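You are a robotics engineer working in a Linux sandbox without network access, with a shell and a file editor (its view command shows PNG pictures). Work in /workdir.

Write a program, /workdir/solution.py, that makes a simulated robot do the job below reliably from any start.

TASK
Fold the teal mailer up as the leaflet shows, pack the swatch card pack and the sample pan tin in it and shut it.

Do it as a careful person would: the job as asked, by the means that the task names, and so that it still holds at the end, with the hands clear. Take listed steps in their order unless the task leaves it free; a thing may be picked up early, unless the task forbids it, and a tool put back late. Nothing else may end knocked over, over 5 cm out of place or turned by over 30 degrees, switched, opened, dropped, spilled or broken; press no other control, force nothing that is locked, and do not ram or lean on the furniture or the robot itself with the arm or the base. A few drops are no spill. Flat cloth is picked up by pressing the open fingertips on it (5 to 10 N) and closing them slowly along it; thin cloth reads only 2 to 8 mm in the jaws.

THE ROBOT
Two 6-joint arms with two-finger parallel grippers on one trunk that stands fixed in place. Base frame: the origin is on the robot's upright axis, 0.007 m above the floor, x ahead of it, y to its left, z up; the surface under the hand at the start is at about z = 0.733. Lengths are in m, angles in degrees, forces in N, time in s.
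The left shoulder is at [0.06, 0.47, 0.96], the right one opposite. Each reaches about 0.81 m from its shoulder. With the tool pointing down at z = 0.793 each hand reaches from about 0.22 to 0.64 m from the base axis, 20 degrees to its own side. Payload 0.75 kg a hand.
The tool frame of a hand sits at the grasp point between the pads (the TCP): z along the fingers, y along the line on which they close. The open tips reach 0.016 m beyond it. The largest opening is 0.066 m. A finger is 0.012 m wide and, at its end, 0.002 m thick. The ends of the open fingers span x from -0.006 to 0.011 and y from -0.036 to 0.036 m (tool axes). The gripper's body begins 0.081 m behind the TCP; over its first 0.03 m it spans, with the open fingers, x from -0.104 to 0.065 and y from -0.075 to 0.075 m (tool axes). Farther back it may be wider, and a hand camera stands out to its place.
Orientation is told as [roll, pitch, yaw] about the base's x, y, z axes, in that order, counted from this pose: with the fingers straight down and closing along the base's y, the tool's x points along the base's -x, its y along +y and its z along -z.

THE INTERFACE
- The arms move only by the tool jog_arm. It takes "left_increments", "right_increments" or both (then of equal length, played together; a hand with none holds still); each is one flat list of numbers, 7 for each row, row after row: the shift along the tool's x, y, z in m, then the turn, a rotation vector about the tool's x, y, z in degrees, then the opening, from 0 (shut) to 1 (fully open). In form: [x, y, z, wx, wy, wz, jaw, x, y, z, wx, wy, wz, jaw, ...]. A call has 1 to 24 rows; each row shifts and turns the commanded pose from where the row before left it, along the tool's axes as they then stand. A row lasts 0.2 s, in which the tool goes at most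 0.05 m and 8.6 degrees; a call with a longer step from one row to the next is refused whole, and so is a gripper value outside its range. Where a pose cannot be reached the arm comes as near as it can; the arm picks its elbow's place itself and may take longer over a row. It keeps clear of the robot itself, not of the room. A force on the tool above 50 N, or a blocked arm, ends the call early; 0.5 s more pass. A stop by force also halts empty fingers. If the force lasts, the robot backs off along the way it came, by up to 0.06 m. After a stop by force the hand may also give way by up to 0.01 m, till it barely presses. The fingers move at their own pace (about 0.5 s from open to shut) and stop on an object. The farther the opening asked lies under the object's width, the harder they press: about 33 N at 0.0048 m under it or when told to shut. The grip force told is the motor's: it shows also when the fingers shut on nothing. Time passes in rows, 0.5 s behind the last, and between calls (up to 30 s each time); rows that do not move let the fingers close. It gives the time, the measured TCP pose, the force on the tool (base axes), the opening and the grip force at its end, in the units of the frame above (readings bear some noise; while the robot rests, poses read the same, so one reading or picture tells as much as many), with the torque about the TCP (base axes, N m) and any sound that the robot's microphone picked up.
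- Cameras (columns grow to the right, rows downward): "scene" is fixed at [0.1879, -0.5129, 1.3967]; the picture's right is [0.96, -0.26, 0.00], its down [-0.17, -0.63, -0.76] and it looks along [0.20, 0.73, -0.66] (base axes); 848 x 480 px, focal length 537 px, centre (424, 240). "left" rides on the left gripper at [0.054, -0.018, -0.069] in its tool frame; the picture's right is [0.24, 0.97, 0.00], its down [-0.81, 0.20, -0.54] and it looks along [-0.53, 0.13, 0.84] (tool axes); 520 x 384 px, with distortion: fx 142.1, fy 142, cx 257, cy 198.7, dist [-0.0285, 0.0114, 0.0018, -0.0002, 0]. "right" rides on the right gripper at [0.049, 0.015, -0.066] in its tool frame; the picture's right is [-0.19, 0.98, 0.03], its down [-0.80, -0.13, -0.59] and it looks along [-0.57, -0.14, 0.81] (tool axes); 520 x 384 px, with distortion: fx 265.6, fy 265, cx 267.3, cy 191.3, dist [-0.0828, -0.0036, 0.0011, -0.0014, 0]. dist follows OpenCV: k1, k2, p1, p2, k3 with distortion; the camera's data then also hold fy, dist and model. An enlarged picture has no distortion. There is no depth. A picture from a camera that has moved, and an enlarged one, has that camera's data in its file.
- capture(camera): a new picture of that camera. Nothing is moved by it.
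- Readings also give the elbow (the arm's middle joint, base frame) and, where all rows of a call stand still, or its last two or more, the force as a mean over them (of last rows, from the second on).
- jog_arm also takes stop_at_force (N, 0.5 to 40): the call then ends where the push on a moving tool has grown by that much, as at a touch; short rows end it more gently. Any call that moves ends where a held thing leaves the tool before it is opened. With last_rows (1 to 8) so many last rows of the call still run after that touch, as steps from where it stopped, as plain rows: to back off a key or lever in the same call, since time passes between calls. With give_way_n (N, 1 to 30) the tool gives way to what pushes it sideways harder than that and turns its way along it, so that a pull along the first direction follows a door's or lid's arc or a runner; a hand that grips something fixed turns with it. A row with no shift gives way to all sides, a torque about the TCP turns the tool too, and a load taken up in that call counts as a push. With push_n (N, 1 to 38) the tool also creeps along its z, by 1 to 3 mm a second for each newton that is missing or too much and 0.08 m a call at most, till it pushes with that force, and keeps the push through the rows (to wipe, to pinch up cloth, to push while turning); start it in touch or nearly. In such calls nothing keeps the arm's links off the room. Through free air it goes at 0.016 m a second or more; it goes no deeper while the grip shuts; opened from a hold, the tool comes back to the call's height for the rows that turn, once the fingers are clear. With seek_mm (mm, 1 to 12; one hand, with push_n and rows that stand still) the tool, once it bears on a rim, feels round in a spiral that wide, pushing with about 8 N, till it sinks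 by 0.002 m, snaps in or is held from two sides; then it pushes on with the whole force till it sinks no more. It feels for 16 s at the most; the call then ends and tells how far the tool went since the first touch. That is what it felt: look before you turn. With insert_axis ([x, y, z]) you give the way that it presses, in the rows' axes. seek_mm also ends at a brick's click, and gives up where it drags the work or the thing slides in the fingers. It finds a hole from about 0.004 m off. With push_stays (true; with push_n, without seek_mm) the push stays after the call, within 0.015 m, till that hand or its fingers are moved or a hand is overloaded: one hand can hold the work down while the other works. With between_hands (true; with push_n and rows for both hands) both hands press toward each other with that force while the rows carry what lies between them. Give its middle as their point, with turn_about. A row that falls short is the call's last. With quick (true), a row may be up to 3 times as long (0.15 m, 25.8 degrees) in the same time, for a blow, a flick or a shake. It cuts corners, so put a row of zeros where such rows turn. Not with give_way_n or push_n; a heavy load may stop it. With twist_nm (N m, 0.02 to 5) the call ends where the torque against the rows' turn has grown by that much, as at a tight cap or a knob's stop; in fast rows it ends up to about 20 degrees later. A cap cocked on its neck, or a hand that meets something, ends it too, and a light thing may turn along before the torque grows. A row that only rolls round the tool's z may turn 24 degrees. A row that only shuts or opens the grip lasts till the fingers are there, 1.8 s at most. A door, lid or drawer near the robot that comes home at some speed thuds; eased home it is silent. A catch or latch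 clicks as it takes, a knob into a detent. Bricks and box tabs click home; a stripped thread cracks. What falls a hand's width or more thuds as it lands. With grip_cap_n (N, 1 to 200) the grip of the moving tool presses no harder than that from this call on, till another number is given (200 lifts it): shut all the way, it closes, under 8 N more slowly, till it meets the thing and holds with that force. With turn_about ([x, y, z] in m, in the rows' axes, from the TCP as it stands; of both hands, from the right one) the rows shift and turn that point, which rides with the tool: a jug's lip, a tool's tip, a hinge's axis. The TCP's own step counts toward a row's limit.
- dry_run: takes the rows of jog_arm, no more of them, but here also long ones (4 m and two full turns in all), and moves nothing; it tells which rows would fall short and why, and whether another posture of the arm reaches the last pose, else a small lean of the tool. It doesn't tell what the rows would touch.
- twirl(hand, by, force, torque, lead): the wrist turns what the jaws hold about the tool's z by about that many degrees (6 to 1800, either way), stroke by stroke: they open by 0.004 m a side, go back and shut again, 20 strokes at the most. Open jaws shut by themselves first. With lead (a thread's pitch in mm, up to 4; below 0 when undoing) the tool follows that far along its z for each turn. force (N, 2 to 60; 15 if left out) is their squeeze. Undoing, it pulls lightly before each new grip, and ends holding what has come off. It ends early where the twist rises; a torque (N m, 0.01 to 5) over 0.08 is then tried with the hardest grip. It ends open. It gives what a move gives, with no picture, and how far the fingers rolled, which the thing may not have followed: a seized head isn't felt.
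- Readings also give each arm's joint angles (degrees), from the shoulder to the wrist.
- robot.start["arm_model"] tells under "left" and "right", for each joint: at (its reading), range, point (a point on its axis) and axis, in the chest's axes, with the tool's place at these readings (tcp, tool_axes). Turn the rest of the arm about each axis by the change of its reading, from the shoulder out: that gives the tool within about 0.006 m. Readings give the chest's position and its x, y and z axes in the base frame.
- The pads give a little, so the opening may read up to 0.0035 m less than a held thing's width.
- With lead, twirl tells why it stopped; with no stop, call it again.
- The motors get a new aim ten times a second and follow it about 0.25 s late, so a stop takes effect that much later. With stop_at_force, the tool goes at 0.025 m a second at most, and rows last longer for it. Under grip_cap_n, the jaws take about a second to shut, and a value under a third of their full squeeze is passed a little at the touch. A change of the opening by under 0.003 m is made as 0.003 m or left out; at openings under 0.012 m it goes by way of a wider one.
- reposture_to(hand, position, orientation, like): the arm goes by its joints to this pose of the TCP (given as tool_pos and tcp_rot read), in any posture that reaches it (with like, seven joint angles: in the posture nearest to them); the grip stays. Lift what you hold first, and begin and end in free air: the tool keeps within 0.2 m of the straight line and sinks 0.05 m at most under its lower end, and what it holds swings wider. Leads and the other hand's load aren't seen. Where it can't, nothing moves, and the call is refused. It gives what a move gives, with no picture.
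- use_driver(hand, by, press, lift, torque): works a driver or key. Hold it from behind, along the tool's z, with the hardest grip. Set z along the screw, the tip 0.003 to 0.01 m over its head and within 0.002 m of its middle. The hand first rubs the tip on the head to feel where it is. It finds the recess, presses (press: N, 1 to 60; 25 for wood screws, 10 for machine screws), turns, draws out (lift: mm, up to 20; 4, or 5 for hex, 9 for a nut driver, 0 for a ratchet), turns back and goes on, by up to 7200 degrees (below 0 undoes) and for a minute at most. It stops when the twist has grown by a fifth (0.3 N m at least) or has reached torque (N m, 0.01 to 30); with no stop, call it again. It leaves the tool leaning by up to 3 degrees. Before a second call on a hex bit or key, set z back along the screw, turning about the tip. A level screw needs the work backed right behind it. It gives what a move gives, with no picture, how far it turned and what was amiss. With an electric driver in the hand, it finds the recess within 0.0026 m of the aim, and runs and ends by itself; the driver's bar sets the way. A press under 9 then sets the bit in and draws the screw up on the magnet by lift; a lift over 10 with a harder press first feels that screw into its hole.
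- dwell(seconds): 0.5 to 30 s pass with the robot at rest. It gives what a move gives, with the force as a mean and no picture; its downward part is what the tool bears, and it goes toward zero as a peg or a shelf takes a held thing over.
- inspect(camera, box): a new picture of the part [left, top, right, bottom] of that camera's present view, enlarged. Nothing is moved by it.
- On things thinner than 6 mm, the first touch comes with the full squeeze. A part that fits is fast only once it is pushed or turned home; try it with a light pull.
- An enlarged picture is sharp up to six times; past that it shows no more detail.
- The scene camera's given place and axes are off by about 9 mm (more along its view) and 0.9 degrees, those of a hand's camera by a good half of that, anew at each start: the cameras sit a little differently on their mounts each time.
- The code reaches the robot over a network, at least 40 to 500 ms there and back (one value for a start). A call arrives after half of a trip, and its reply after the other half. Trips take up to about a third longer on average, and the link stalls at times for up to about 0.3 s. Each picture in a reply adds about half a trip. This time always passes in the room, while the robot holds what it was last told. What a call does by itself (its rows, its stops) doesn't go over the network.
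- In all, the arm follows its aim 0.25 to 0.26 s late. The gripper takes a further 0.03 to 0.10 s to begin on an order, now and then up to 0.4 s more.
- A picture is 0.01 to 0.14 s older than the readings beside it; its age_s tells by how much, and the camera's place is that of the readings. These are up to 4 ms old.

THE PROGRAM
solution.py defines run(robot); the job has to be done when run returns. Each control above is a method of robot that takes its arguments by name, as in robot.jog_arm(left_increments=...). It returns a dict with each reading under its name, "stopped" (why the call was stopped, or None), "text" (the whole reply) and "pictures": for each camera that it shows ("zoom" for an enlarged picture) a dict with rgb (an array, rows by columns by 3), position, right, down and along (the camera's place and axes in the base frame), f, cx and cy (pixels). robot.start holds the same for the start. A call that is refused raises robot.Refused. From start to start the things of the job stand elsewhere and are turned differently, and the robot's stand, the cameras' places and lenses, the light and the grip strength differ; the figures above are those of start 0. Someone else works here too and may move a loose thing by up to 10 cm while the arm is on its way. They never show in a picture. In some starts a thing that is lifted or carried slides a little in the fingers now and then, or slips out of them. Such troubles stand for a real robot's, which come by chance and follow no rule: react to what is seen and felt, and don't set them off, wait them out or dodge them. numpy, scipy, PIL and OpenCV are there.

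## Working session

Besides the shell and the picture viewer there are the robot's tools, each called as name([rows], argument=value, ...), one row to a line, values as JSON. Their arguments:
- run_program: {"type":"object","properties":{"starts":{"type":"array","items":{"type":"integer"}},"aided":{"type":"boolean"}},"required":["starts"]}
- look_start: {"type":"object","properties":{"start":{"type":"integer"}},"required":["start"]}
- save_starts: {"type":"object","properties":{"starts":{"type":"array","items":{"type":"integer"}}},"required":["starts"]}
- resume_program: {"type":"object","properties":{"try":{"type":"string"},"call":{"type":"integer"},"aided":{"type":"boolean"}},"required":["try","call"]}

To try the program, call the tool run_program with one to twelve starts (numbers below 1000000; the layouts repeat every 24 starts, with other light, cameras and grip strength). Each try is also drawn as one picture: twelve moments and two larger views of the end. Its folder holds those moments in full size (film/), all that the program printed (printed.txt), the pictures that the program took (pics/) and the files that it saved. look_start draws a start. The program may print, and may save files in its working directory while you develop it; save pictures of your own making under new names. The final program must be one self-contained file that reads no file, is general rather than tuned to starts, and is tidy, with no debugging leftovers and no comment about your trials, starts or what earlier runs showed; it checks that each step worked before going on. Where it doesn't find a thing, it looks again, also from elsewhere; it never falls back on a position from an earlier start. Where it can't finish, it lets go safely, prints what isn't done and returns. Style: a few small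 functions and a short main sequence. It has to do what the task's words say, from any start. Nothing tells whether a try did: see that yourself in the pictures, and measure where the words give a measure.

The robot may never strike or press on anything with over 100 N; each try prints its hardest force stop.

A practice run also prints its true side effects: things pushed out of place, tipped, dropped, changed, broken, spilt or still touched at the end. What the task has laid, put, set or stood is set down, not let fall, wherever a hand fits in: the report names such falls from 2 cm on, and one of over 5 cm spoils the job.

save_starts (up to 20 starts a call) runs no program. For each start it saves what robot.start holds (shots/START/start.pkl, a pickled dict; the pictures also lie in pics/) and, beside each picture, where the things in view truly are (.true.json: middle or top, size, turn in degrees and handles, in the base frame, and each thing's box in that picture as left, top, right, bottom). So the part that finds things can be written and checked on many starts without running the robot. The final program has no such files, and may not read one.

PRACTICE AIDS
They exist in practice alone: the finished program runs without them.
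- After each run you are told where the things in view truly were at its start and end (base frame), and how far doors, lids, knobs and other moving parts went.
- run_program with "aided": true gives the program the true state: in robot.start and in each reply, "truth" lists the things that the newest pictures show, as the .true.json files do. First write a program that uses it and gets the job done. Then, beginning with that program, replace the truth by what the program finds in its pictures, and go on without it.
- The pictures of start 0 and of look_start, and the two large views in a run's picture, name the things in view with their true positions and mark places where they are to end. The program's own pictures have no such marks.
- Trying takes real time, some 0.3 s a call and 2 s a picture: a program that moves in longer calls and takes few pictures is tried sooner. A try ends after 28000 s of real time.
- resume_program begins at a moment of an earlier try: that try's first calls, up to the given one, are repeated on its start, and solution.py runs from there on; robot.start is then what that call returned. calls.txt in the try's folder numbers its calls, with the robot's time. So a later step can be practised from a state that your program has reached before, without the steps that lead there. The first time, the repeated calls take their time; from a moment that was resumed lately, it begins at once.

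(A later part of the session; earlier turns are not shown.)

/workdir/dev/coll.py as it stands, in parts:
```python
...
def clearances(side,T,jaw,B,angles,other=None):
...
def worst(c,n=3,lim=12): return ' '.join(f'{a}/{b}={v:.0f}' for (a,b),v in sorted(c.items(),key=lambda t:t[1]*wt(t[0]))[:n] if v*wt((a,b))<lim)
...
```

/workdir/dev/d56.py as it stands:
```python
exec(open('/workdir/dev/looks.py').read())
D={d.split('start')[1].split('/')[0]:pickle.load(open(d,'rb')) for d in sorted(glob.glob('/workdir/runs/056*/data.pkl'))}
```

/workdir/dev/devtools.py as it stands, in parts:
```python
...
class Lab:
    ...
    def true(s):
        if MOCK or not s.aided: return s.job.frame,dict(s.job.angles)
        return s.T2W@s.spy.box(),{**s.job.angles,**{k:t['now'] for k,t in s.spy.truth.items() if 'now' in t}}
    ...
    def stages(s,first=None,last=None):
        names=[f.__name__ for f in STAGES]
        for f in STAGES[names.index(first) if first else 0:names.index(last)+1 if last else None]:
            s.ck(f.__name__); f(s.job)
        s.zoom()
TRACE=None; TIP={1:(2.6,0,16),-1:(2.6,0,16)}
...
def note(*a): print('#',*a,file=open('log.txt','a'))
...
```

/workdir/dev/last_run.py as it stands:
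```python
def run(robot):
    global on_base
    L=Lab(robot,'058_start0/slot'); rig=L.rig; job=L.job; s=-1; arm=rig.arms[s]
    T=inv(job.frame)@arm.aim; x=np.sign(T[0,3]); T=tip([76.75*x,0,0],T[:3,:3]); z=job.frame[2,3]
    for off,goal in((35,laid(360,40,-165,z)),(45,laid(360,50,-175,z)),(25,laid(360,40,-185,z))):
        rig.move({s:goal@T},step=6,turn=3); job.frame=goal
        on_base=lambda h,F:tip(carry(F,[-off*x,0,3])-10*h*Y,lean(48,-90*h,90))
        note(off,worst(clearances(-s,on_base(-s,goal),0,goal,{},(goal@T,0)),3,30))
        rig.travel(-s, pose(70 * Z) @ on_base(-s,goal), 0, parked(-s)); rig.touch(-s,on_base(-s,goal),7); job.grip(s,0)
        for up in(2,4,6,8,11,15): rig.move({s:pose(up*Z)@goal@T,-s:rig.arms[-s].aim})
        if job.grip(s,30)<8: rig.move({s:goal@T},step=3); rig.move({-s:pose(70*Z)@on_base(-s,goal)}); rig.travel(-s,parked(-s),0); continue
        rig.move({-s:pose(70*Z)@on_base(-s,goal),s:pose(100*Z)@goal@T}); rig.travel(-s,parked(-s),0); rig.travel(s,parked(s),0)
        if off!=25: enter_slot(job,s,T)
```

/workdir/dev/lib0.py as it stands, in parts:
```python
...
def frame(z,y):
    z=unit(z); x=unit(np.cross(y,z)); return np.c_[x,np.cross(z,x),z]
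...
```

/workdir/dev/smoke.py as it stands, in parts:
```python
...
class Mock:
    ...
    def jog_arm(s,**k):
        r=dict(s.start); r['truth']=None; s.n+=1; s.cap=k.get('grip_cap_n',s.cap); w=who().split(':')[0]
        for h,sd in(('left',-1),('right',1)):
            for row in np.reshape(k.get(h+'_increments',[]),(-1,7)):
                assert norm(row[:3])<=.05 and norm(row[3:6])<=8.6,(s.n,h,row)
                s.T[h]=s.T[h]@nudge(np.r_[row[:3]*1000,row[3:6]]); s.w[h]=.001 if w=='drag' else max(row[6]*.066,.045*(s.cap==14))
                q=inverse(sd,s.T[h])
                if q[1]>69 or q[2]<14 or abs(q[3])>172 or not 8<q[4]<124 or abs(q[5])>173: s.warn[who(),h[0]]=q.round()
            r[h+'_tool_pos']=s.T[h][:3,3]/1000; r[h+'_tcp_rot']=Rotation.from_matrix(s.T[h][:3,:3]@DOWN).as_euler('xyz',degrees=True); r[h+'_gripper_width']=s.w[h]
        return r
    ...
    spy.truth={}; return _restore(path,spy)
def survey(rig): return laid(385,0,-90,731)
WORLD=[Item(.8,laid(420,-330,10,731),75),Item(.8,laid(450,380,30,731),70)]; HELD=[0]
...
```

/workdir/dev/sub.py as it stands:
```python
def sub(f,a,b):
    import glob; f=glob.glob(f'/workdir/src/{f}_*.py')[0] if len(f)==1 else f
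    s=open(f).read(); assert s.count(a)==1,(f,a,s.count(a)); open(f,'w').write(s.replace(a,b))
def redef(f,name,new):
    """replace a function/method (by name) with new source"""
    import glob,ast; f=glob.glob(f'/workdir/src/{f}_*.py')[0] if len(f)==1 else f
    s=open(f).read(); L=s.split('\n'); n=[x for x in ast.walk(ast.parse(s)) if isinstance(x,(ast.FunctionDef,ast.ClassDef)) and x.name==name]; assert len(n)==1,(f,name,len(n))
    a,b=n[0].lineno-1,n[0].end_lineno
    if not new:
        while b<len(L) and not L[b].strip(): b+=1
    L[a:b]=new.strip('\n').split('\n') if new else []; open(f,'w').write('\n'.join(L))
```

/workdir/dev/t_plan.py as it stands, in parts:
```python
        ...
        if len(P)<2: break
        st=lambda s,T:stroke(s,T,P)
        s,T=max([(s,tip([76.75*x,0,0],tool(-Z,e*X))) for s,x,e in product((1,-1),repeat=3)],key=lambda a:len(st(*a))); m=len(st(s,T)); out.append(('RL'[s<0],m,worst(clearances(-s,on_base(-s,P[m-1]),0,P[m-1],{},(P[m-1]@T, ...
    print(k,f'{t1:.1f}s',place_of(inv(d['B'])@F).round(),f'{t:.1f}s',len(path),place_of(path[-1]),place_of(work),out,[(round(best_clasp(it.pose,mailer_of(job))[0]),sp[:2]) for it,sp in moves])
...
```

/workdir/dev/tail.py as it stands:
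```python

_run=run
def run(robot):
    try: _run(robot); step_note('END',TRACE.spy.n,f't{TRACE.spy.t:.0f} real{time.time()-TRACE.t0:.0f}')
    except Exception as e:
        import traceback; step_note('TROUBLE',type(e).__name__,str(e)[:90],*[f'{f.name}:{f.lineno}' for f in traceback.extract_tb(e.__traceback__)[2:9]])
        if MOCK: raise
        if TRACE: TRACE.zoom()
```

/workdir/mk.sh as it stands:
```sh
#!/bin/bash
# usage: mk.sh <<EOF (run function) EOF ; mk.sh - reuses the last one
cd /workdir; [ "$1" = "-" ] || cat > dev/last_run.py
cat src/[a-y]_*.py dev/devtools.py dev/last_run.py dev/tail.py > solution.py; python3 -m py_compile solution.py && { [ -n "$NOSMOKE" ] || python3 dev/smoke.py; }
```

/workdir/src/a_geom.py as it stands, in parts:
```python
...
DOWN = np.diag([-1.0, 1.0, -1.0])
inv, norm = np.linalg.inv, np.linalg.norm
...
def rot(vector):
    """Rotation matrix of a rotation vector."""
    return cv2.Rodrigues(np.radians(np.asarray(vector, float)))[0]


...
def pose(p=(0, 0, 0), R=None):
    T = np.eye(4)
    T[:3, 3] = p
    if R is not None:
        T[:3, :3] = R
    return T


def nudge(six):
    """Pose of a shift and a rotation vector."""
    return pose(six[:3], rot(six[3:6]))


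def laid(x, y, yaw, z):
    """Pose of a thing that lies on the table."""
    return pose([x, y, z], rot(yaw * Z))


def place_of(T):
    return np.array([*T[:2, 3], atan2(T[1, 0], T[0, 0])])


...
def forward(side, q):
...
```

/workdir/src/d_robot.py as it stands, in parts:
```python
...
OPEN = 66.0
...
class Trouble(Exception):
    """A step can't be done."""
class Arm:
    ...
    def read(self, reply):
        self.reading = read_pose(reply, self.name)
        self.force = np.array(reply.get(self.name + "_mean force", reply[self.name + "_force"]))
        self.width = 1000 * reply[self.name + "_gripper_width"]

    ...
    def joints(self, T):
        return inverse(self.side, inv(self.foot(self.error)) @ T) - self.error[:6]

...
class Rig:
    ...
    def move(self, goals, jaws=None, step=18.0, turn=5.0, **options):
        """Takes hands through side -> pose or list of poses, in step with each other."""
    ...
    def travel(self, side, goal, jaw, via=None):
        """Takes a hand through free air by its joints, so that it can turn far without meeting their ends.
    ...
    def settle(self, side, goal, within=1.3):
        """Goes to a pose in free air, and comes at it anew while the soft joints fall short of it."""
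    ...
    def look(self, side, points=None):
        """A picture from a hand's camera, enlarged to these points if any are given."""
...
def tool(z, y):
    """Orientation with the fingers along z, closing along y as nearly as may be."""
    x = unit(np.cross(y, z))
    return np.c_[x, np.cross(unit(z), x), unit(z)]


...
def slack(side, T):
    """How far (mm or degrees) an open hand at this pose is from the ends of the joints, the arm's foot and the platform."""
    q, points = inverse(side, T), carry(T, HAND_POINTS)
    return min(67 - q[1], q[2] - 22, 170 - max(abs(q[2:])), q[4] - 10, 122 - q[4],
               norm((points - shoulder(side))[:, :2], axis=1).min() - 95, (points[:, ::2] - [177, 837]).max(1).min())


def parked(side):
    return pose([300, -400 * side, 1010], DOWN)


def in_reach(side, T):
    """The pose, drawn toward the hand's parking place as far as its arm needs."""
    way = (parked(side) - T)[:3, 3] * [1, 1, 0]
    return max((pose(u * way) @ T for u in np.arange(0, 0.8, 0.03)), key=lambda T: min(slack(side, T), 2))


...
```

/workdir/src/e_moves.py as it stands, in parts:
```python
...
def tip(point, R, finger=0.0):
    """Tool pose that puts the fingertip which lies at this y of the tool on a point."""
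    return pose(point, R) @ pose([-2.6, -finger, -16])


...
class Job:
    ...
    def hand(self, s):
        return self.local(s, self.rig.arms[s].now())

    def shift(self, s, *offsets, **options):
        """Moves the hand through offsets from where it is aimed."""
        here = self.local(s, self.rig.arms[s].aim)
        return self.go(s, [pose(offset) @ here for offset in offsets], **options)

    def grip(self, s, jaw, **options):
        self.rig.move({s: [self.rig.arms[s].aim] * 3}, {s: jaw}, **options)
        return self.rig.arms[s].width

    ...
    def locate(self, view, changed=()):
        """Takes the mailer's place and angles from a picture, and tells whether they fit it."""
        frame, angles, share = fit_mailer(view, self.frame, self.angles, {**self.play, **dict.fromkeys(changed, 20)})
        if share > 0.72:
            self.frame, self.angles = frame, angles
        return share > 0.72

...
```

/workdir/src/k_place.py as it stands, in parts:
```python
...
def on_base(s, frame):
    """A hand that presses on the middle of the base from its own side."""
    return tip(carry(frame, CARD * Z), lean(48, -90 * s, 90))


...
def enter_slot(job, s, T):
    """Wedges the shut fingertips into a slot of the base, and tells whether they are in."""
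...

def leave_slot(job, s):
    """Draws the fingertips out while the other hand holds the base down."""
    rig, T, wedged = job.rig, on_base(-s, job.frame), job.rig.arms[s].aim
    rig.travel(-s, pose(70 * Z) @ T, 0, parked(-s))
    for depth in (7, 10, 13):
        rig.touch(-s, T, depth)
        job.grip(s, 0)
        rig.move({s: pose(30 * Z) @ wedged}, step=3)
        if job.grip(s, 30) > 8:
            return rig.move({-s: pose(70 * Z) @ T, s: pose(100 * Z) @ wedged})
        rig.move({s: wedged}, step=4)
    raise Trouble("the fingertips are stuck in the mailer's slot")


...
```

resume_program(try="058_start0", call=79, aided=true)

```text
start 0: the program ran to its end; ended at 146 s after 3 calls; force stops 0; side effects: post box is still touched; picture: runs/061_start0/film.png
truly, at the start (base frame, m): teal mailer middle [0.358, 0.144, 0.734], turned -172.0 degrees; swatch card pack middle [0.449, -0.189, 0.741], turned 79.0 degrees; teal mailer inside top [0.359, 0.14, 0.736], turned -172.0 degrees; sample pan tin middle [0.442, 0.357, 0.742], turned 47.0 degrees; teal mailer right lid wing middle [0.287, -0.027, 0.734], turned to 0.0 degrees (shut 90.0, open 0.0); teal mailer left front ear middle [0.449, 0.236, 0.734], turned to -0.0 degrees (shut 90.0, open 0.0); teal mailer right back ear middle [0.267, 0.052, 0.734], turned to 0.0 degrees (shut 90.0, open 0.0); teal mailer front wall middle [0.348, 0.223, 0.734], turned to 0.0 degrees (shut 90.0, open 0.0); teal mailer lid middle [0.38, -0.014, 0.734], turned to -0.0 degrees (shut 90.0, open 0.0); teal mailer back wall middle [0.369, 0.064, 0.734], turned to -0.0 degrees (shut 90.0, open 0.0); teal mailer tuck flap middle [0.39, -0.089, 0.734], turned to -0.0 degrees (shut 90.0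, open 0.0); teal mailer right outer wall middle [0.247, 0.129, 0.734], turned to -0.0 degrees (shut 90.0, open 0.0); teal mailer right wall top middle [0.215, 0.124, 0.734], turned to -0.0 degrees (shut 90.0, open 0.0); teal mailer right front ear middle [0.246, 0.208, 0.734], turned to -0.0 degrees (shut 90.0, open 0.0); teal mailer right inner wall middle [0.184, 0.12, 0.734], turned to -0.0 degrees (shut 90.0, open 0.0); teal mailer left lid wing middle [0.472, -0.002, 0.734], turned to 0.0 degrees (shut 90.0, open 0.0)
truly, at the end (base frame, m): teal mailer middle [0.362, 0.042, 0.734], turned -164.0 degrees; swatch card pack middle [0.469, -0.241, 0.741], turned 90.0 degrees; teal mailer inside top [0.363, 0.038, 0.736], turned -164.0 degrees; sample pan tin middle [0.442, 0.357, 0.742], turned 47.0 degrees; teal mailer right outer wall middle [0.254, 0.012, 0.734], turned to 0.0 degrees (shut 90.0, open 0.0); teal mailer right wall top middle [0.223, 0.003, 0.734], turned to -0.0 degrees (shut 90.0, open 0.0); teal mailer right back ear middle [0.285, -0.062, 0.734], turned to 0.0 degrees (shut 90.0, open 0.0); teal mailer right front ear middle [0.242, 0.09, 0.734], turned to 0.0 degrees (shut 90.0, open 0.0); teal mailer right inner wall middle [0.192, -0.006, 0.734], turned to -0.0 degrees (shut 90.0, open 0.0); teal mailer back wall middle [0.384, -0.036, 0.734], turned to 0.0 degrees (shut 90.0, open 0.0); teal mailer front wall middle [0.34, 0.119, 0.734], turned to 0.0 degrees (shut 90.0, open 0.0); teal mailer right lid wing middle [0.316, -0.137, 0.734], turned to 0.0 degrees (shut 90.0, open 0.0); teal mailer lid middle [0.405, -0.111, 0.734], turned to -0.0 degrees (shut 90.0, open 0.0); teal mailer left outer wall middle [0.47, 0.073, 0.734], turned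 to -0.0 degrees (shut 90.0, open 0.0); teal mailer left back ear middle [0.482, -0.006, 0.734], turned to 0.0 degrees (shut 90.0, open 0.0); teal mailer left front ear middle [0.439, 0.146, 0.734], turned to 0.0 degrees (shut 90.0, open 0.0)
truly, parts that move: teal mailer right lid wing turns from 90 (shut) to 0 (open) degrees: 0 at the start, 0 to 0 on the way, 0 at the end; teal mailer left front ear turns from 90 (shut) to 0 (open) degrees: -0 at the start, -0 to -0 on the way, 0 at the end; teal mailer right back ear turns from 90 (shut) to 0 (open) degrees: 0 at the start, 0 to 0 on the way, 0 at the end; teal mailer front wall turns from 90 (shut) to 0 (open) degrees: 0 at the start, 0 to 0 on the way, 0 at the end; teal mailer lid turns from 90 (shut) to 0 (open) degrees: -0 at the start, -0 to -0 on the way, -0 at the end; teal mailer back wall turns from 90 (shut) to 0 (open) degrees: -0 at the start, -0 to -0 on the way, 0 at the end; teal mailer tuck flap turns from 90 (shut) to 0 (open) degrees: -0 at the start, -0 to -0 on the way, -0 at the end; teal mailer right outer wall turns from 90 (shut) to 0 (open) degrees: -0 at the start, -0 to -0 on the way, 0 at the end
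```

```bash
cd /workdir && ./lg | cut -c1-150
```

```text
80 [run] L(88 115 0) e(-3 -1 3) F(2 -11 8) w1 box(9 102 0 y8 t0) 
# TROUBLE NameError name 'worst' is not defined
```

```bash
cd /workdir && sed -i 's/note(off,worst.*/note(off)/; s/laid(360,40,-165,z)/laid(350,90,-180,z)/; s/laid(360,50,-175,z)/laid(350,80,-190,z)/; s/laid(360,40,-185,z)/laid(350,90,-180,z)/' dev/last_run.py && NOSMOKE=1 ./mk.sh - ; python3 -m pyflakes solution.py 2>&1 | head -5
```

```text
python3.13: No module named pyflakes
```

resume_program(try="058_start0", call=79, aided=true)

```text
start 0: the program ran to its end; ended at 309 s after 67 calls; force stops 0; side effects: post box is still touched; picture: runs/062_start0/film.png
truly, at the start (base frame, m): teal mailer middle [0.358, 0.144, 0.734], turned -172.0 degrees; swatch card pack middle [0.449, -0.189, 0.741], turned 79.0 degrees; teal mailer inside top [0.359, 0.14, 0.736], turned -172.0 degrees; sample pan tin middle [0.442, 0.357, 0.742], turned 47.0 degrees; teal mailer right lid wing middle [0.287, -0.027, 0.734], turned to 0.0 degrees (shut 90.0, open 0.0); teal mailer left front ear middle [0.449, 0.236, 0.734], turned to -0.0 degrees (shut 90.0, open 0.0); teal mailer right back ear middle [0.267, 0.052, 0.734], turned to 0.0 degrees (shut 90.0, open 0.0); teal mailer front wall middle [0.348, 0.223, 0.734], turned to 0.0 degrees (shut 90.0, open 0.0); teal mailer lid middle [0.38, -0.014, 0.734], turned to -0.0 degrees (shut 90.0, open 0.0); teal mailer back wall middle [0.369, 0.064, 0.734], turned to -0.0 degrees (shut 90.0, open 0.0); teal mailer tuck flap middle [0.39, -0.089, 0.734], turned to -0.0 degrees (shut 90.0, open 0.0); teal mailer right outer wall middle [0.247, 0.129, 0.734], turned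 to -0.0 degrees (shut 90.0, open 0.0); teal mailer right wall top middle [0.215, 0.124, 0.734], turned to -0.0 degrees (shut 90.0, open 0.0); teal mailer right front ear middle [0.246, 0.208, 0.734], turned to -0.0 degrees (shut 90.0, open 0.0); teal mailer right inner wall middle [0.184, 0.12, 0.734], turned to -0.0 degrees (shut 90.0, open 0.0); teal mailer left lid wing middle [0.472, -0.002, 0.734], turned to 0.0 degrees (shut 90.0, open 0.0)
truly, at the end (base frame, m): teal mailer middle [0.349, 0.09, 0.734], turned -179.0 degrees; swatch card pack middle [0.449, -0.189, 0.741], turned 79.0 degrees; teal mailer inside top [0.349, 0.086, 0.736], turned -179.0 degrees; sample pan tin middle [0.442, 0.357, 0.742], turned 47.0 degrees; teal mailer right outer wall middle [0.236, 0.088, 0.734], turned to 0.6 degrees (shut 90.0, open 0.0); teal mailer right wall top middle [0.204, 0.088, 0.735], turned to -0.0 degrees (shut 90.0, open 0.0); teal mailer right back ear middle [0.248, 0.009, 0.734], turned to 0.1 degrees (shut 90.0, open 0.0); teal mailer right front ear middle [0.245, 0.168, 0.734], turned to 0.0 degrees (shut 90.0, open 0.0); teal mailer right inner wall middle [0.173, 0.087, 0.735], turned to -0.0 degrees (shut 90.0, open 0.0); teal mailer back wall middle [0.35, 0.01, 0.734], turned to 0.0 degrees (shut 90.0, open 0.0); teal mailer front wall middle [0.348, 0.17, 0.734], turned to 0.1 degrees (shut 90.0, open 0.0); teal mailer right lid wing middle [0.258, -0.071, 0.734], turned to 0.0 degrees (shut 90.0, open 0.0); teal mailer lid middle [0.351, -0.069, 0.734], turned to -0.0 degrees (shut 90.0, open 0.0); teal mailer left outer wall middle [0.461, 0.092, 0.735], turned to 0.8 degrees (shut 90.0, open 0.0); teal mailer left back ear middle [0.452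, 0.013, 0.735], turned to 1.4 degrees (shut 90.0, open 0.0); teal mailer left front ear middle [0.45, 0.171, 0.735], turned to 1.4 degrees (shut 90.0, open 0.0)
truly, parts that move: teal mailer right lid wing turns from 90 (shut) to 0 (open) degrees: 0 at the start, 0 to 0 on the way, 0 at the end; teal mailer left front ear turns from 90 (shut) to 0 (open) degrees: -0 at the start, -0 to 2.7 on the way, 1.4 at the end; teal mailer right back ear turns from 90 (shut) to 0 (open) degrees: 0 at the start, 0 to 0.1 on the way, 0.1 at the end; teal mailer front wall turns from 90 (shut) to 0 (open) degrees: 0 at the start, 0 to 0.1 on the way, 0.1 at the end; teal mailer lid turns from 90 (shut) to 0 (open) degrees: -0 at the start, -0 to -0 on the way, -0 at the end; teal mailer back wall turns from 90 (shut) to 0 (open) degrees: -0 at the start, -0 to 0.2 on the way, 0 at the end; teal mailer tuck flap turns from 90 (shut) to 0 (open) degrees: -0 at the start, -0 to -0 on the way, 0 at the end; teal mailer right outer wall turns from 90 (shut) to 0 (open) degrees: -0 at the start, -0 to 0.6 on the way, 0.6 at the end
```

```bash
cd /workdir && ./lg | cut -c1-150
```

```text
80 [run] L(91 44 0) e(-3 -1 2) F(2 -11 8) w0 box(11 50 0 y-6 t0) 
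# 35
83 R(-35 10 73) e(1 0 1) F(5 7 3) w0 box(-3 -3 0 y2 t0) 
84 R(-35 10 3) e(1 -2 6) F(4 5 6) w0 box(-3 -3 0 y2 t0) 
85 R(-35 10 1) e(1 -3 8) F(4 5 7) w0 box(-3 -3 0 y2 t0) 
86 R(-35 10 2) e(0 -3 7) F(1 0 1) w0 box(-3 -3 0 y2 t0) 
87 L(77 0 0) e(-2 -1 2) F(4 -10 8) w1 box(-3 -3 0 y1 t0) 
88 L(77 0 2) e(-1 0 0) F(1 -1 -5) w1 R(-35 10 2) e(0 -3 7) F(-1 0 1) w0 box(0 -1 0 y1 t0) 
89 L(77 0 4) e(0 0 -2) F(1 0 -6) w1 R(-35 10 2) e(0 -3 7) F(0 -2 0) w0 box(0 -1 0 y1 t0) 
90 L(77 0 6) e(0 0 -3) F(-2 2 -6) w1 R(-35 10 2) e(0 -3 7) F(-1 -1 1) w0 box(0 -1 1 y1 t0) 
91 L(77 0 8) e(0 0 -3) F(-2 2 -9) w1 R(-35 10 2) e(-1 -4 8) F(-1 -2 3) w0 box(0 -1 2 y1 t1) 
92 L(77 0 11) e(0 0 -4) F(-3 4 -9) w1 R(-35 10 2) e(-1 -4 8) F(0 0 5) w0 box(0 -1 3 y1 t2) Lbe=2 Lfe=2 Lout=2
93 L(77 0 15) e(0 0 -5) F(-4 3 -10) w1 R(-35 10 2) e(-1 -4 9) F(0 0 5) w0 box(0 -1 4 y0 t3) 
94 L(77 0 15) e(0 0 -4) F(-4 5 -9) w1 box(0 -1 4 y0 t3) Lbe=3 Lfe=3 Lout=3
95 L(77 0 0) e(0 2 2) F(5 -10 9) w1 box(0 0 0 y1 t0) Lbe=1 Lfe=1 Lout=1
96 R(-35 10 73) e(2 0 -1) F(-6 -8 -5) w0 box(0 1 0 y1 t0) 
98 R(53 490 263) e(0 1 0) F(-6 -2 1) w0 box(0 1 0 y1 t0) 
99 L(76 -3 0) e(-2 3 5) F(-4 7 -2) w30 box(-1 8 0 y-6 t0) 
# 45
102 R(-47 10 73) e(-1 2 -2) F(4 7 3) w0 box(-1 -2 0 y4 t0) Lwin=1
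103 R(-47 10 3) e(-2 -2 6) F(3 7 7) w0 box(-1 -2 0 y4 t0) 
104 R(-47 10 1) e(-2 -3 8) F(3 6 8) w0 box(-1 -2 0 y4 t0) 
105 R(-47 10 1) e(-2 -3 7) F(2 4 4) w0 box(-1 -2 0 y4 t0) 
106 L(77 0 0) e(-2 2 5) F(-2 3 -2) w0 box(-1 -2 0 y4 t0) 
107 L(77 0 2) e(-1 0 2) F(-4 5 -3) w0 R(-47 10 1) e(-2 -4 7) F(3 3 5) w0 box(-1 -2 0 y4 t0) 
108 L(77 0 4) e(-1 0 0) F(-6 6 -4) w0 R(-47 10 1) e(-2 -4 7) F(3 4 5) w0 box(-1 -2 0 y4 t0) 
109 L(77 0 6) e(0 -1 -1) F(-6 8 -5) w0 R(-47 10 1) e(-2 -4 7) F(2 4 5) w0 box(-1 -2 0 y4 t0) 
110 L(77 0 8) e(0 -1 -2) F(-5 5 -6) w0 R(-47 10 1) e(-2 -4 7) F(2 3 5) w0 box(-1 -2 0 y4 t0) 
111 L(77 0 11) e(0 -1 -2) F(-5 5 -5) w0 R(-47 10 1) e(-2 -4 7) F(2 4 5) w0 box(-1 -2 0 y4 t0) 
112 L(77 0 15) e(0 -1 -2) F(-4 6 -4) w0 R(-47 10 1) e(-2 -4 7) F(3 4 5) w0 box(-1 -2 0 y4 t0) 
113 L(77 0 15) e(1 -2 -2) F(-3 4 -5) w30 box(-1 -2 0 y4 t0) 
114 R(-47 10 73) e(2 1 -3) F(-5 -8 -5) w0 L(77 0 100) e(-1 0 -2) F(2 -1 -5) w30 box(-1 -2 0 y4 t0) 
116 R(-32 482 263) e(0 2 -1) F(-6 -3 1) w0 box(-1 -2 0 y4 t0) 
118 L(107 -306 263) e(-1 1 0) F(-7 1 2) w0 box(-1 -2 0 y4 t0) 
120 [enter_slot] L(77 0 120) e(-1 0 -1) F(6 -7 0) w66 box(-1 -2 0 y4 t0) 
# 121 enter_slot L q92
122 L(77 0 14) e(-1 0 -1) F(-1 2 3) w0 box(0 0 0 y0 t0) 
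123 L(77 0 7) e(1 0 -1) F(1 0 3) w0 box(0 0 0 y0 t0) 
124 L(77 0 7) e(0 -1 -1) F(-2 2 2) w0 box(0 0 0 y0 t0) 
125 L(77 0 -2) e(0 -1 3) F(3 -7 9) w0 box(0 0 0 y0 t0) 
126 L(77 0 -2) e(0 -1 3) F(3 -5 16) w0 box(0 -1 0 y1 t0) 
127 L(77 0 -2) e(0 -1 3) F(2 -4 16) w0 box(0 -1 0 y1 t0) 
128 [run] L(79 1 0) e(0 0 2) F(-4 4 -2) w0 box(2 -7 0 y6 t0) 
# 25
131 R(-25 10 73) e(-2 1 -1) F(5 7 3) w0 box(0 0 0 y1 t0) 
132 R(-25 10 3) e(-1 -2 6) F(4 7 8) w0 box(0 0 0 y1 t0) 
133 R(-25 10 1) e(-2 -3 8) F(5 7 9) w0 box(0 0 0 y1 t0) 
134 R(-25 10 2) e(-2 -3 7) F(1 1 3) w0 box(0 0 0 y1 t0) 
135 L(77 0 0) e(0 0 2) F(-3 4 0) w1 box(0 0 0 y1 t0) 
136 L(77 0 2) e(0 -1 0) F(-3 5 -2) w1 R(-25 10 2) e(-2 -3 7) F(1 1 3) w0 box(1 0 0 y1 t0) 
137 L(77 0 4) e(1 -1 -2) F(-5 8 -5) w1 R(-25 10 2) e(-2 -3 7) F(1 0 3) w0 box(1 -1 0 y1 t0) 
138 L(77 0 6) e(1 -1 -3) F(-5 6 -6) w1 R(-25 10 2) e(-2 -3 8) F(2 2 5) w0 box(1 -1 1 y1 t0) 
139 L(77 0 8) e(1 -2 -4) F(-5 6 -8) w1 R(-25 10 2) e(-2 -4 8) F(2 2 6) w0 box(1 -1 1 y1 t1) 
140 L(77 0 11) e(1 -2 -5) F(-6 8 -10) w1 R(-25 10 2) e(-2 -4 8) F(1 1 8) w0 box(1 -1 2 y1 t1) 
141 L(77 0 15) e(1 -3 -5) F(-7 8 -11) w1 R(-25 10 2) e(-2 -5 10) F(1 2 8) w0 box(1 -2 4 y1 t3) Lout=3
142 L(77 0 15) e(1 -3 -5) F(-5 8 -10) w1 box(1 -2 4 y1 t3) 
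143 L(77 0 0) e(1 -2 3) F(2 -4 8) w1 box(1 -1 0 y1 t0) Lout=1
144 R(-25 10 73) e(2 0 -2) F(-6 -8 -5) w0 box(1 -1 0 y1 t0) 
146 R(53 490 263) e(-1 0 -2) F(-7 -3 1) w0 box(1 -1 0 y1 t0) 
# END 146 t309 real191
```

```bash
cd /workdir; NOSMOKE=1 ./mk.sh <<'E'
def run(robot):
    L=Lab(robot,'058_start0/slot'); rig=L.rig; job=L.job; s=-1; arm=rig.arms[s]
    T=inv(job.frame)@arm.aim; x=np.sign(T[0,3]); R=T[:3,:3]; T=tip([76.75*x,0,0],R); z=job.frame[2,3]
    def at(z,r=(0,0,0)): return job.frame@tip([76.75*x,0,z],rot(r)@R)
    def wait(): rig.move({s:[at(6)]*10},{s:OPEN})
    def yaw(): rig.move({s:[at(4,(0,0,3)),at(4,(0,0,-3)),at(4)]},{s:OPEN},turn=3)
    def pump(): rig.move({s:[at(6)]*3},{s:0}); rig.move({s:[at(6)]*4},{s:OPEN})
    def rock(): rig.move({s:[at(5,(5,0,0)),at(5,(-5,0,0)),at(5)]},{s:OPEN},turn=3)
    def across(): rig.move({s:[at(5,(0,5,0)),at(5,(0,-5,0)),at(5)]},{s:OPEN},turn=3)
    for k,f in enumerate((wait,yaw,pump,rock,across)):
        goal=laid(355,(110,140)[k%2],(-182,-170)[k%2],z); rig.move({s:goal@T},step=6,turn=3); job.frame=goal; w=arm.width
        note(f.__name__); t=L.spy.t
        for n in range(8):
            f()
            if arm.width>8: break
        print(f.__name__,'w',w,'n',n,arm.width,f't{L.spy.t-t:.0f}',place_of(inv(job.frame)@L.true()[0]))
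        for n in range(10):
            if arm.width<8: rock(); yaw(); job.wait(5)
        if arm.width<8: return
        rig.move({s:at(60)}); rig.travel(s,parked(s),OPEN); enter_slot(job,s,T)
E
```

```text
(no output)
```

resume_program(try="058_start0", call=79, aided=true)

```text
start 0: the program ran to its end; ended at 507 s after 120 calls; force stops 1, the hardest at 50 N; side effects: post box is still touched; picture: runs/063_start0/film.png
truly, at the start (base frame, m): teal mailer middle [0.358, 0.144, 0.734], turned -172.0 degrees; swatch card pack middle [0.449, -0.189, 0.741], turned 79.0 degrees; teal mailer inside top [0.359, 0.14, 0.736], turned -172.0 degrees; sample pan tin middle [0.442, 0.357, 0.742], turned 47.0 degrees; teal mailer right lid wing middle [0.287, -0.027, 0.734], turned to 0.0 degrees (shut 90.0, open 0.0); teal mailer left front ear middle [0.449, 0.236, 0.734], turned to -0.0 degrees (shut 90.0, open 0.0); teal mailer right back ear middle [0.267, 0.052, 0.734], turned to 0.0 degrees (shut 90.0, open 0.0); teal mailer front wall middle [0.348, 0.223, 0.734], turned to 0.0 degrees (shut 90.0, open 0.0); teal mailer lid middle [0.38, -0.014, 0.734], turned to -0.0 degrees (shut 90.0, open 0.0); teal mailer back wall middle [0.369, 0.064, 0.734], turned to -0.0 degrees (shut 90.0, open 0.0); teal mailer tuck flap middle [0.39, -0.089, 0.734], turned to -0.0 degrees (shut 90.0, open 0.0); teal mailer right outer wall middle [0.247, 0.129, 0.734], turned to -0.0 degrees (shut 90.0, open 0.0); teal mailer right wall top middle [0.215, 0.124, 0.734], turned to -0.0 degrees (shut 90.0, open 0.0); teal mailer right front ear middle [0.246, 0.208, 0.734], turned to -0.0 degrees (shut 90.0, open 0.0); teal mailer right inner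 wall middle [0.184, 0.12, 0.734], turned to -0.0 degrees (shut 90.0, open 0.0); teal mailer left lid wing middle [0.472, -0.002, 0.734], turned to 0.0 degrees (shut 90.0, open 0.0)
truly, at the end (base frame, m): teal mailer middle [0.354, 0.11, 0.734], turned 180.0 degrees; swatch card pack middle [0.449, -0.189, 0.741], turned 79.0 degrees; teal mailer inside top [0.354, 0.106, 0.736], turned 180.0 degrees; sample pan tin middle [0.442, 0.357, 0.742], turned 47.0 degrees; teal mailer right outer wall middle [0.242, 0.111, 0.734], turned to 0.1 degrees (shut 90.0, open 0.0); teal mailer right wall top middle [0.209, 0.111, 0.734], turned to 0.1 degrees (shut 90.0, open 0.0); teal mailer right back ear middle [0.251, 0.031, 0.735], turned to 0.8 degrees (shut 90.0, open 0.0); teal mailer right front ear middle [0.252, 0.19, 0.735], turned to 0.9 degrees (shut 90.0, open 0.0); teal mailer right inner wall middle [0.178, 0.111, 0.734], turned to -0.0 degrees (shut 90.0, open 0.0); teal mailer back wall middle [0.354, 0.029, 0.734], turned to 0.1 degrees (shut 90.0, open 0.0); teal mailer front wall middle [0.354, 0.19, 0.735], turned to 1.2 degrees (shut 90.0, open 0.0); teal mailer right lid wing middle [0.26, -0.049, 0.734], turned to 0.5 degrees (shut 90.0, open 0.0); teal mailer lid middle [0.353, -0.049, 0.734], turned to -0.1 degrees (shut 90.0, open 0.0); teal mailer left outer wall middle [0.467, 0.11, 0.734], turned to 0.0 degrees (shut 90.0, open 0.0); teal mailer left back ear middle [0.456, 0.031, 0.734], turned to 0.5 degrees (shut 90.0, open 0.0); teal mailer left front ear middle [0.457, 0.189, 0.735], turned to 0.8 degrees (shut 90.0, open 0.0)
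truly, parts that move: teal mailer right lid wing turns from 90 (shut) to 0 (open) degrees: 0 at the start, 0 to 0.5 on the way, 0.5 at the end; teal mailer left front ear turns from 90 (shut) to 0 (open) degrees: -0 at the start, -0 to 0.8 on the way, 0.8 at the end; teal mailer right back ear turns from 90 (shut) to 0 (open) degrees: 0 at the start, 0 to 0.8 on the way, 0.8 at the end; teal mailer front wall turns from 90 (shut) to 0 (open) degrees: 0 at the start, 0 to 1.4 on the way, 1.2 at the end; teal mailer lid turns from 90 (shut) to 0 (open) degrees: -0 at the start, -0.1 to 0.7 on the way, -0.1 at the end; teal mailer back wall turns from 90 (shut) to 0 (open) degrees: -0 at the start, -0 to 0.4 on the way, 0.1 at the end; teal mailer tuck flap turns from 90 (shut) to 0 (open) degrees: -0 at the start, -0 to -0 on the way, 0 at the end; teal mailer right outer wall turns from 90 (shut) to 0 (open) degrees: -0 at the start, -0 to 0.9 on the way, 0.1 at the end
wait w 0.0 n 7 0.3 t22 [ 0.6 -1.3  0.6]
yaw w 0.0 n 7 0.3 t19 [ 0.2 -6.4  0.6]
pump w 1.0 n 7 1.4 t96 [-0.5  1.7 -0.4]
rock w 0.0 n 3 66.0 t10 [0.5 0.6 0.6]
across w 0.3 n 1 65.60000000000001 t5 [ 0.6 -1.3  0.6]
```

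```bash
cd /workdir && cat runs/063_start0/printed.txt | tail -3; ./lg | cut -c1-130 | grep -v "^1[2-4][0-9] L(77 0 6)" | sed -n '10,200p' | awk 'NR%1==0' | grep -v -E "L\(77 0 (14|7|120|60)\)" | head -90
```

```text
pump w 1.0 n 7 1.4 t96 [-0.5  1.7 -0.4]
rock w 0.0 n 3 66.0 t10 [0.5 0.6 0.6]
across w 0.3 n 1 65.60000000000001 t5 [ 0.6 -1.3  0.6]
88 L(77 0 6) e(1 0 0) F(0 -1 -5) w0 box(1 -1 3 y1 t1) 
89 L(77 0 5) e(0 -1 -1) F(-5 9 -4) w1 box(0 -2 2 y1 t0) front=1
90 L(77 0 4) e(-1 -1 -1) F(2 -1 1) w1 box(-1 -2 1 y1 t1) 
92 L(77 0 5) e(-1 0 -1) F(-5 8 -4) w66 box(1 -2 0 y1 t0) 
93 L(77 0 4) e(-1 -1 0) F(0 -2 3) w66 box(1 -2 0 y1 t0) 
97 L(68 -288 263) e(-2 0 1) F(-7 2 2) w66 box(1 -2 0 y1 t0) 
# 100 enter_slot L q91
103 L(77 0 -2) e(0 0 3) F(2 -5 11) w0 box(0 0 0 y0 t0) 
104 L(77 0 -2) e(0 1 3) F(1 -3 19) w0 box(1 -1 0 y0 t0) 
105 L(77 0 -2) e(0 1 3) F(1 -2 19) w0 box(1 -1 0 y0 t0) 
106 [run] L(75 -13 0) e(0 3 2) F(-4 9 -3) w0 box(0 -25 0 y10 t0) 
# yaw
107 L(77 0 4) e(0 -2 -1) F(-3 8 -6) w0 box(0 -2 1 y1 t1) 
108 L(77 0 4) e(0 -3 -1) F(-2 5 -5) w0 box(0 -3 1 y1 t1) 
109 L(77 0 4) e(0 -3 -1) F(-3 7 -5) w0 box(0 -4 1 y1 t1) 
110 L(77 0 4) e(1 -4 -1) F(-2 4 -5) w0 box(1 -4 1 y1 t1) 
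111 L(77 0 4) e(0 -4 -1) F(-4 6 -4) w0 box(0 -6 1 y2 t1) 
112 L(77 0 4) e(0 -4 -1) F(-2 5 -4) w0 box(0 -5 2 y1 t1) 
113 L(77 0 4) e(0 -4 -1) F(-2 6 -5) w0 box(0 -5 1 y1 t1) 
114 L(77 0 4) e(0 -4 0) F(-3 7 -4) w0 box(0 -6 1 y1 t1) 
115 L(77 0 5) e(1 -2 0) F(-2 6 -5) w1 box(1 -3 2 y1 t0) 
116 L(77 0 4) e(0 -3 1) F(1 -1 0) w1 box(0 -4 2 y1 t0) 
118 L(77 0 5) e(1 -2 0) F(-4 8 -4) w1 box(0 -2 1 y1 t1) 
119 L(77 0 4) e(0 -1 1) F(0 -1 1) w66 box(0 -3 0 y1 t0) 
123 L(12 -266 263) e(0 0 2) F(-7 4 2) w66 box(0 -3 0 y1 t0) 
# 126 enter_slot L q92
131 L(77 0 -2) e(0 -2 3) F(2 -6 10) w0 box(-1 0 0 y0 t0) 
132 L(77 0 -2) e(0 -2 3) F(2 -6 18) w0 box(0 0 0 y1 t0) 
133 L(77 0 -2) e(0 -2 3) F(1 -6 18) w0 box(0 0 0 y1 t0) 
134 [run] L(80 15 0) e(-3 -1 2) F(2 -11 7) w1 box(3 32 0 y-11 t0) 
# pump
150 L(77 0 6) e(0 0 1) F(-1 1 -4) w1 box(0 2 3 y0 t1) 
151 L(77 0 5) e(-1 -1 -1) F(-5 7 -4) w66 box(-1 1 0 y1 t0) 
152 L(77 0 4) e(-1 -1 0) F(1 -1 2) w66 box(-1 1 0 y1 t0) 
156 L(68 -288 263) e(-2 0 1) F(-7 2 1) w66 box(-1 1 0 y1 t0) 
# 159 enter_slot L q91
164 L(77 0 -2) e(0 0 3) F(3 -8 11) w0 box(0 1 0 y0 t0) 
165 L(77 0 -2) e(0 0 3) F(2 -6 17) w0 box(0 0 0 y0 t0) 
166 L(77 0 -2) e(0 0 3) F(2 -4 19) w0 box(0 0 0 y0 t0) 
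167 [run] L(78 -15 0) e(0 4 2) F(-3 10 -2) w0 box(3 -25 0 y11 t0) 
# rock
168 L(77 0 5) e(1 0 -2) F(-4 8 -4) w0 box(0 0 2 y1 t1) 
169 L(77 0 5) e(0 1 -1) F(-3 8 -6) w0 box(0 0 2 y1 t1) 
170 L(77 0 5) e(0 0 -1) F(-3 10 -6) w1 box(0 0 1 y1 t1) 
171 L(77 0 5) e(-1 2 1) F(-3 8 -4) w66 box(0 1 0 y1 t0) 
174 L(12 -266 263) e(-1 1 -1) F(-6 3 1) w66 box(0 1 0 y1 t0) 
# 177 enter_slot L q92
182 L(77 0 -2) e(1 0 3) F(0 -8 11) w0 box(0 0 0 y0 t0) 
183 L(77 0 -2) e(0 0 4) F(2 -6 18) w0 box(1 0 0 y0 t0) 
184 L(77 0 -2) e(0 0 4) F(0 -5 19) w0 box(1 0 0 y0 t0) 
185 [run] L(80 12 0) e(-2 0 2) F(2 -11 6) w0 box(2 27 0 y-11 t0) 
# across
186 L(77 0 5) e(0 0 -2) F(-6 7 -5) w1 box(0 0 3 y1 t1) 
187 L(77 0 5) e(0 0 -1) F(-5 8 -5) w66 box(1 -1 0 y1 t0) 
190 L(68 -288 263) e(-1 -1 0) F(-7 2 2) w66 box(1 -1 0 y1 t0) 
# 193 enter_slot L q90
196 L(77 0 -2) e(-1 1 3) F(-1 -2 9) w0 box(0 -1 0 y-1 t0) 
#  !! 197 stops so far: 1, the hardest at 50 N | stopped in row 1 (left hand): the force on the tool passed its limit at 50 N (the
197 L(77 1 1) e(0 0 0) F(0 -2 12) w0 box(0 -1 0 y0 t0) 
# TROUBLE Trouble stopped in row 1 (left hand): the force on the tool passed its limit at 50 N (the readings enter_slot:1355 grip:
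```

```bash
cd /workdir; cat > /tmp/e.py <<'E'
exec(open('/workdir/dev/sub.py').read())
for n in('on_base','stroke','enter_slot','leave_slot'): redef('k',n,'')
redef('k','drag','''
def probe(job, s, T):
    """Presses the shut fingertips down at a pose on the mailer. Gives the height at which they stop."""
    job.rig.move({s: job.frame @ pose(14 * Z) @ T}, {s: 0})
    job.rig.settle(s, job.frame @ pose(7 * Z) @ T)
    job.rig.move({s: [job.frame @ pose(-2 * Z) @ T] * 2}, step=2)
    return job.hand(s)[2, 3]


def work_loose(job, s):
    """Spreads and rocks the fingertips till no slot holds them."""
    arm = job.rig.arms[s]
    T = pose(6 * Z) @ arm.aim
    job.rig.move({s: T}, step=3)
    job.grip(s, 30)
    for angle in np.linspace(4, 8, 20):
        if arm.width > 8:
            return
        job.rig.move({s: [T @ nudge([0, 0, 16, *(angle * axis)]) @ pose(-16 * Z) for axis in (X, -X, Y, -Y)] + [T]}, turn=3)
    raise Trouble("the fingertips are stuck in the mailer's slot")


def drag(job, path):
    """Wedges the fingertips into a slot of the base and slides the mailer along a path, as far as that arm reaches."""
    def stroke(s, T):
        return list(takewhile(lambda frame: slack(s, frame @ T) > 0, path))

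    rig = job.rig
    slots = [(s, tip([76.75 * x, 0, 0], tool(-Z, e * X))) for s, x, e in product((1, -1), repeat=3)]
    s, T = max(slots, key=lambda slot: len(stroke(*slot)) + slack(slot[0], job.frame @ slot[1]) / 100)
    frames = stroke(s, T)
    if not frames:
        raise Trouble("the mailer lies out of reach")
    rig.travel(s, in_reach(s, job.frame @ pose(120 * Z) @ T), OPEN, parked(s))
    if not job.locate(rig.look(s)) or norm((job.frame - path[0])[:2, 3]) > 15:
        return
    beside = probe(job, s, pose(-8 * X) @ T)
    for dx in (0.5, 2.5, -1.5, 4.5, -3.5):
        if wedged := probe(job, s, pose(dx * X) @ T) < beside - 1.5:
            rig.move({s: [frame @ pose(-0.5 * Z) @ T for frame in frames]}, step=6, turn=3)
            job.frame = frames[-1]
        work_loose(job, s)
        if wedged:
            break
    job.shift(s, 60 * Z)
''')
f='/workdir/dev/t_plan.py'
sub(f,"stroke(s,T,P)","list(takewhile(lambda f:slack(s,f@T)>0,P))")
sub(f,"out.append(('RL'[s<0],m,worst(clearances(-s,on_base(-s,P[m-1]),0,P[m-1],{},(P[m-1]@T,0)),2,25)));","out.append(('RL'[s<0],m));")
f='/workdir/dev/smoke.py'
sub(f,".001 if w=='drag' else ","")
sub(f,"def survey(rig): return laid(385,0,-90,731)","""def survey(rig): return laid(400,30,-130,731)
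_pr=probe; NP=[0]
def probe(*a): _pr(*a); NP[0]-=3; return NP[0]""")
E
python3 /tmp/e.py;  ./mk.sh <<'E'
def run(robot):
    L=Lab(robot); L.stages()
E
```

```text
Traceback (most recent call last):
  File "/workdir/dev/smoke.py", line 46, in <module>
    with contextlib.redirect_stdout(io.StringIO()): run(m)
                                                    ~~~^^^
  File "solution.py", line 1624, in run
    try: _run(robot); step_note('END',TRACE.spy.n,f't{TRACE.spy.t:.0f} real{time.time()-TRACE.t0:.0f}')
         ~~~~^^^^^^^
  File "solution.py", line 1620, in run
    L=Lab(robot); L.stages()
                  ~~~~~~~~^^
  File "solution.py", line 1564, in stages
    s.ck(f.__name__); f(s.job)
                      ~^^^^^^^
  File "solution.py", line 1463, in fold_sides
    with holding(hold_front, job, 1):
         ~~~~~~~^^^^^^^^^^^^^^^^^^^^
  File "solution.py", line 1438, in holding
    insist(take_hold, job)
    ~~~~~~^^^^^^^^^^^^^^^^
  File "solution.py", line 900, in insist
    raise Trouble("the step '%s' didn't work" % step.__name__.replace("_", " "))
Trouble: the step 'take hold' didn't work
```

```bash
cd /workdir && cat > /tmp/e.py <<'E'
exec(open('/workdir/dev/sub.py').read())
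f='/workdir/dev/smoke.py'
sub(f,"r[h+'_tool_pos']=s.T[h][:3,3]/1000; r[h+'_tcp_rot']=Rotation.from_matrix(s.T[h][:3,:3]@DOWN)","a=TRACE.rig.arms[sd]; T=forward(sd,a.joints(a.aim)); r[h+'_tool_pos']=T[:3,3]/1000; r[h+'_tcp_rot']=Rotation.from_matrix(T[:3,:3]@DOWN)")
E
python3 /tmp/e.py;  ./mk.sh - ; cat /tmp/smoke/steps.txt | head -12
```

```text
smoke ok 468
CK fold_walls 1 t0
14 set_out round [400 30 -130] err [0 0 0] [420 -330 10]80 [450 380 30]80
40 set_out round [400 30 -130] err [0 0 0] [464 -352 -150]80 [450 380 30]80
68 set_out round [385 -15 -90] err [0 0 0] [464 -352 -150]80 [450 380 30]80
117 set_out round [385 -15 -90] err [0 0 0] [464 -352 -150]80 [450 380 30]80
CK fold_sides 209 t0
CK pack 372 t0
385 pack round [385 -15 -90] err [0 0 0] [464 -352 -150]80 [450 380 30]80
423 pack round [385 -15 -90] err [0 0 0] [389 9 -90]80 [450 380 30]80
458 pack round [385 -15 -90] err [0 0 0] [389 9 -90]80 [389 -39 -90]80
CK crease_lid 459 t0
CK shut_lid 527 t0
```

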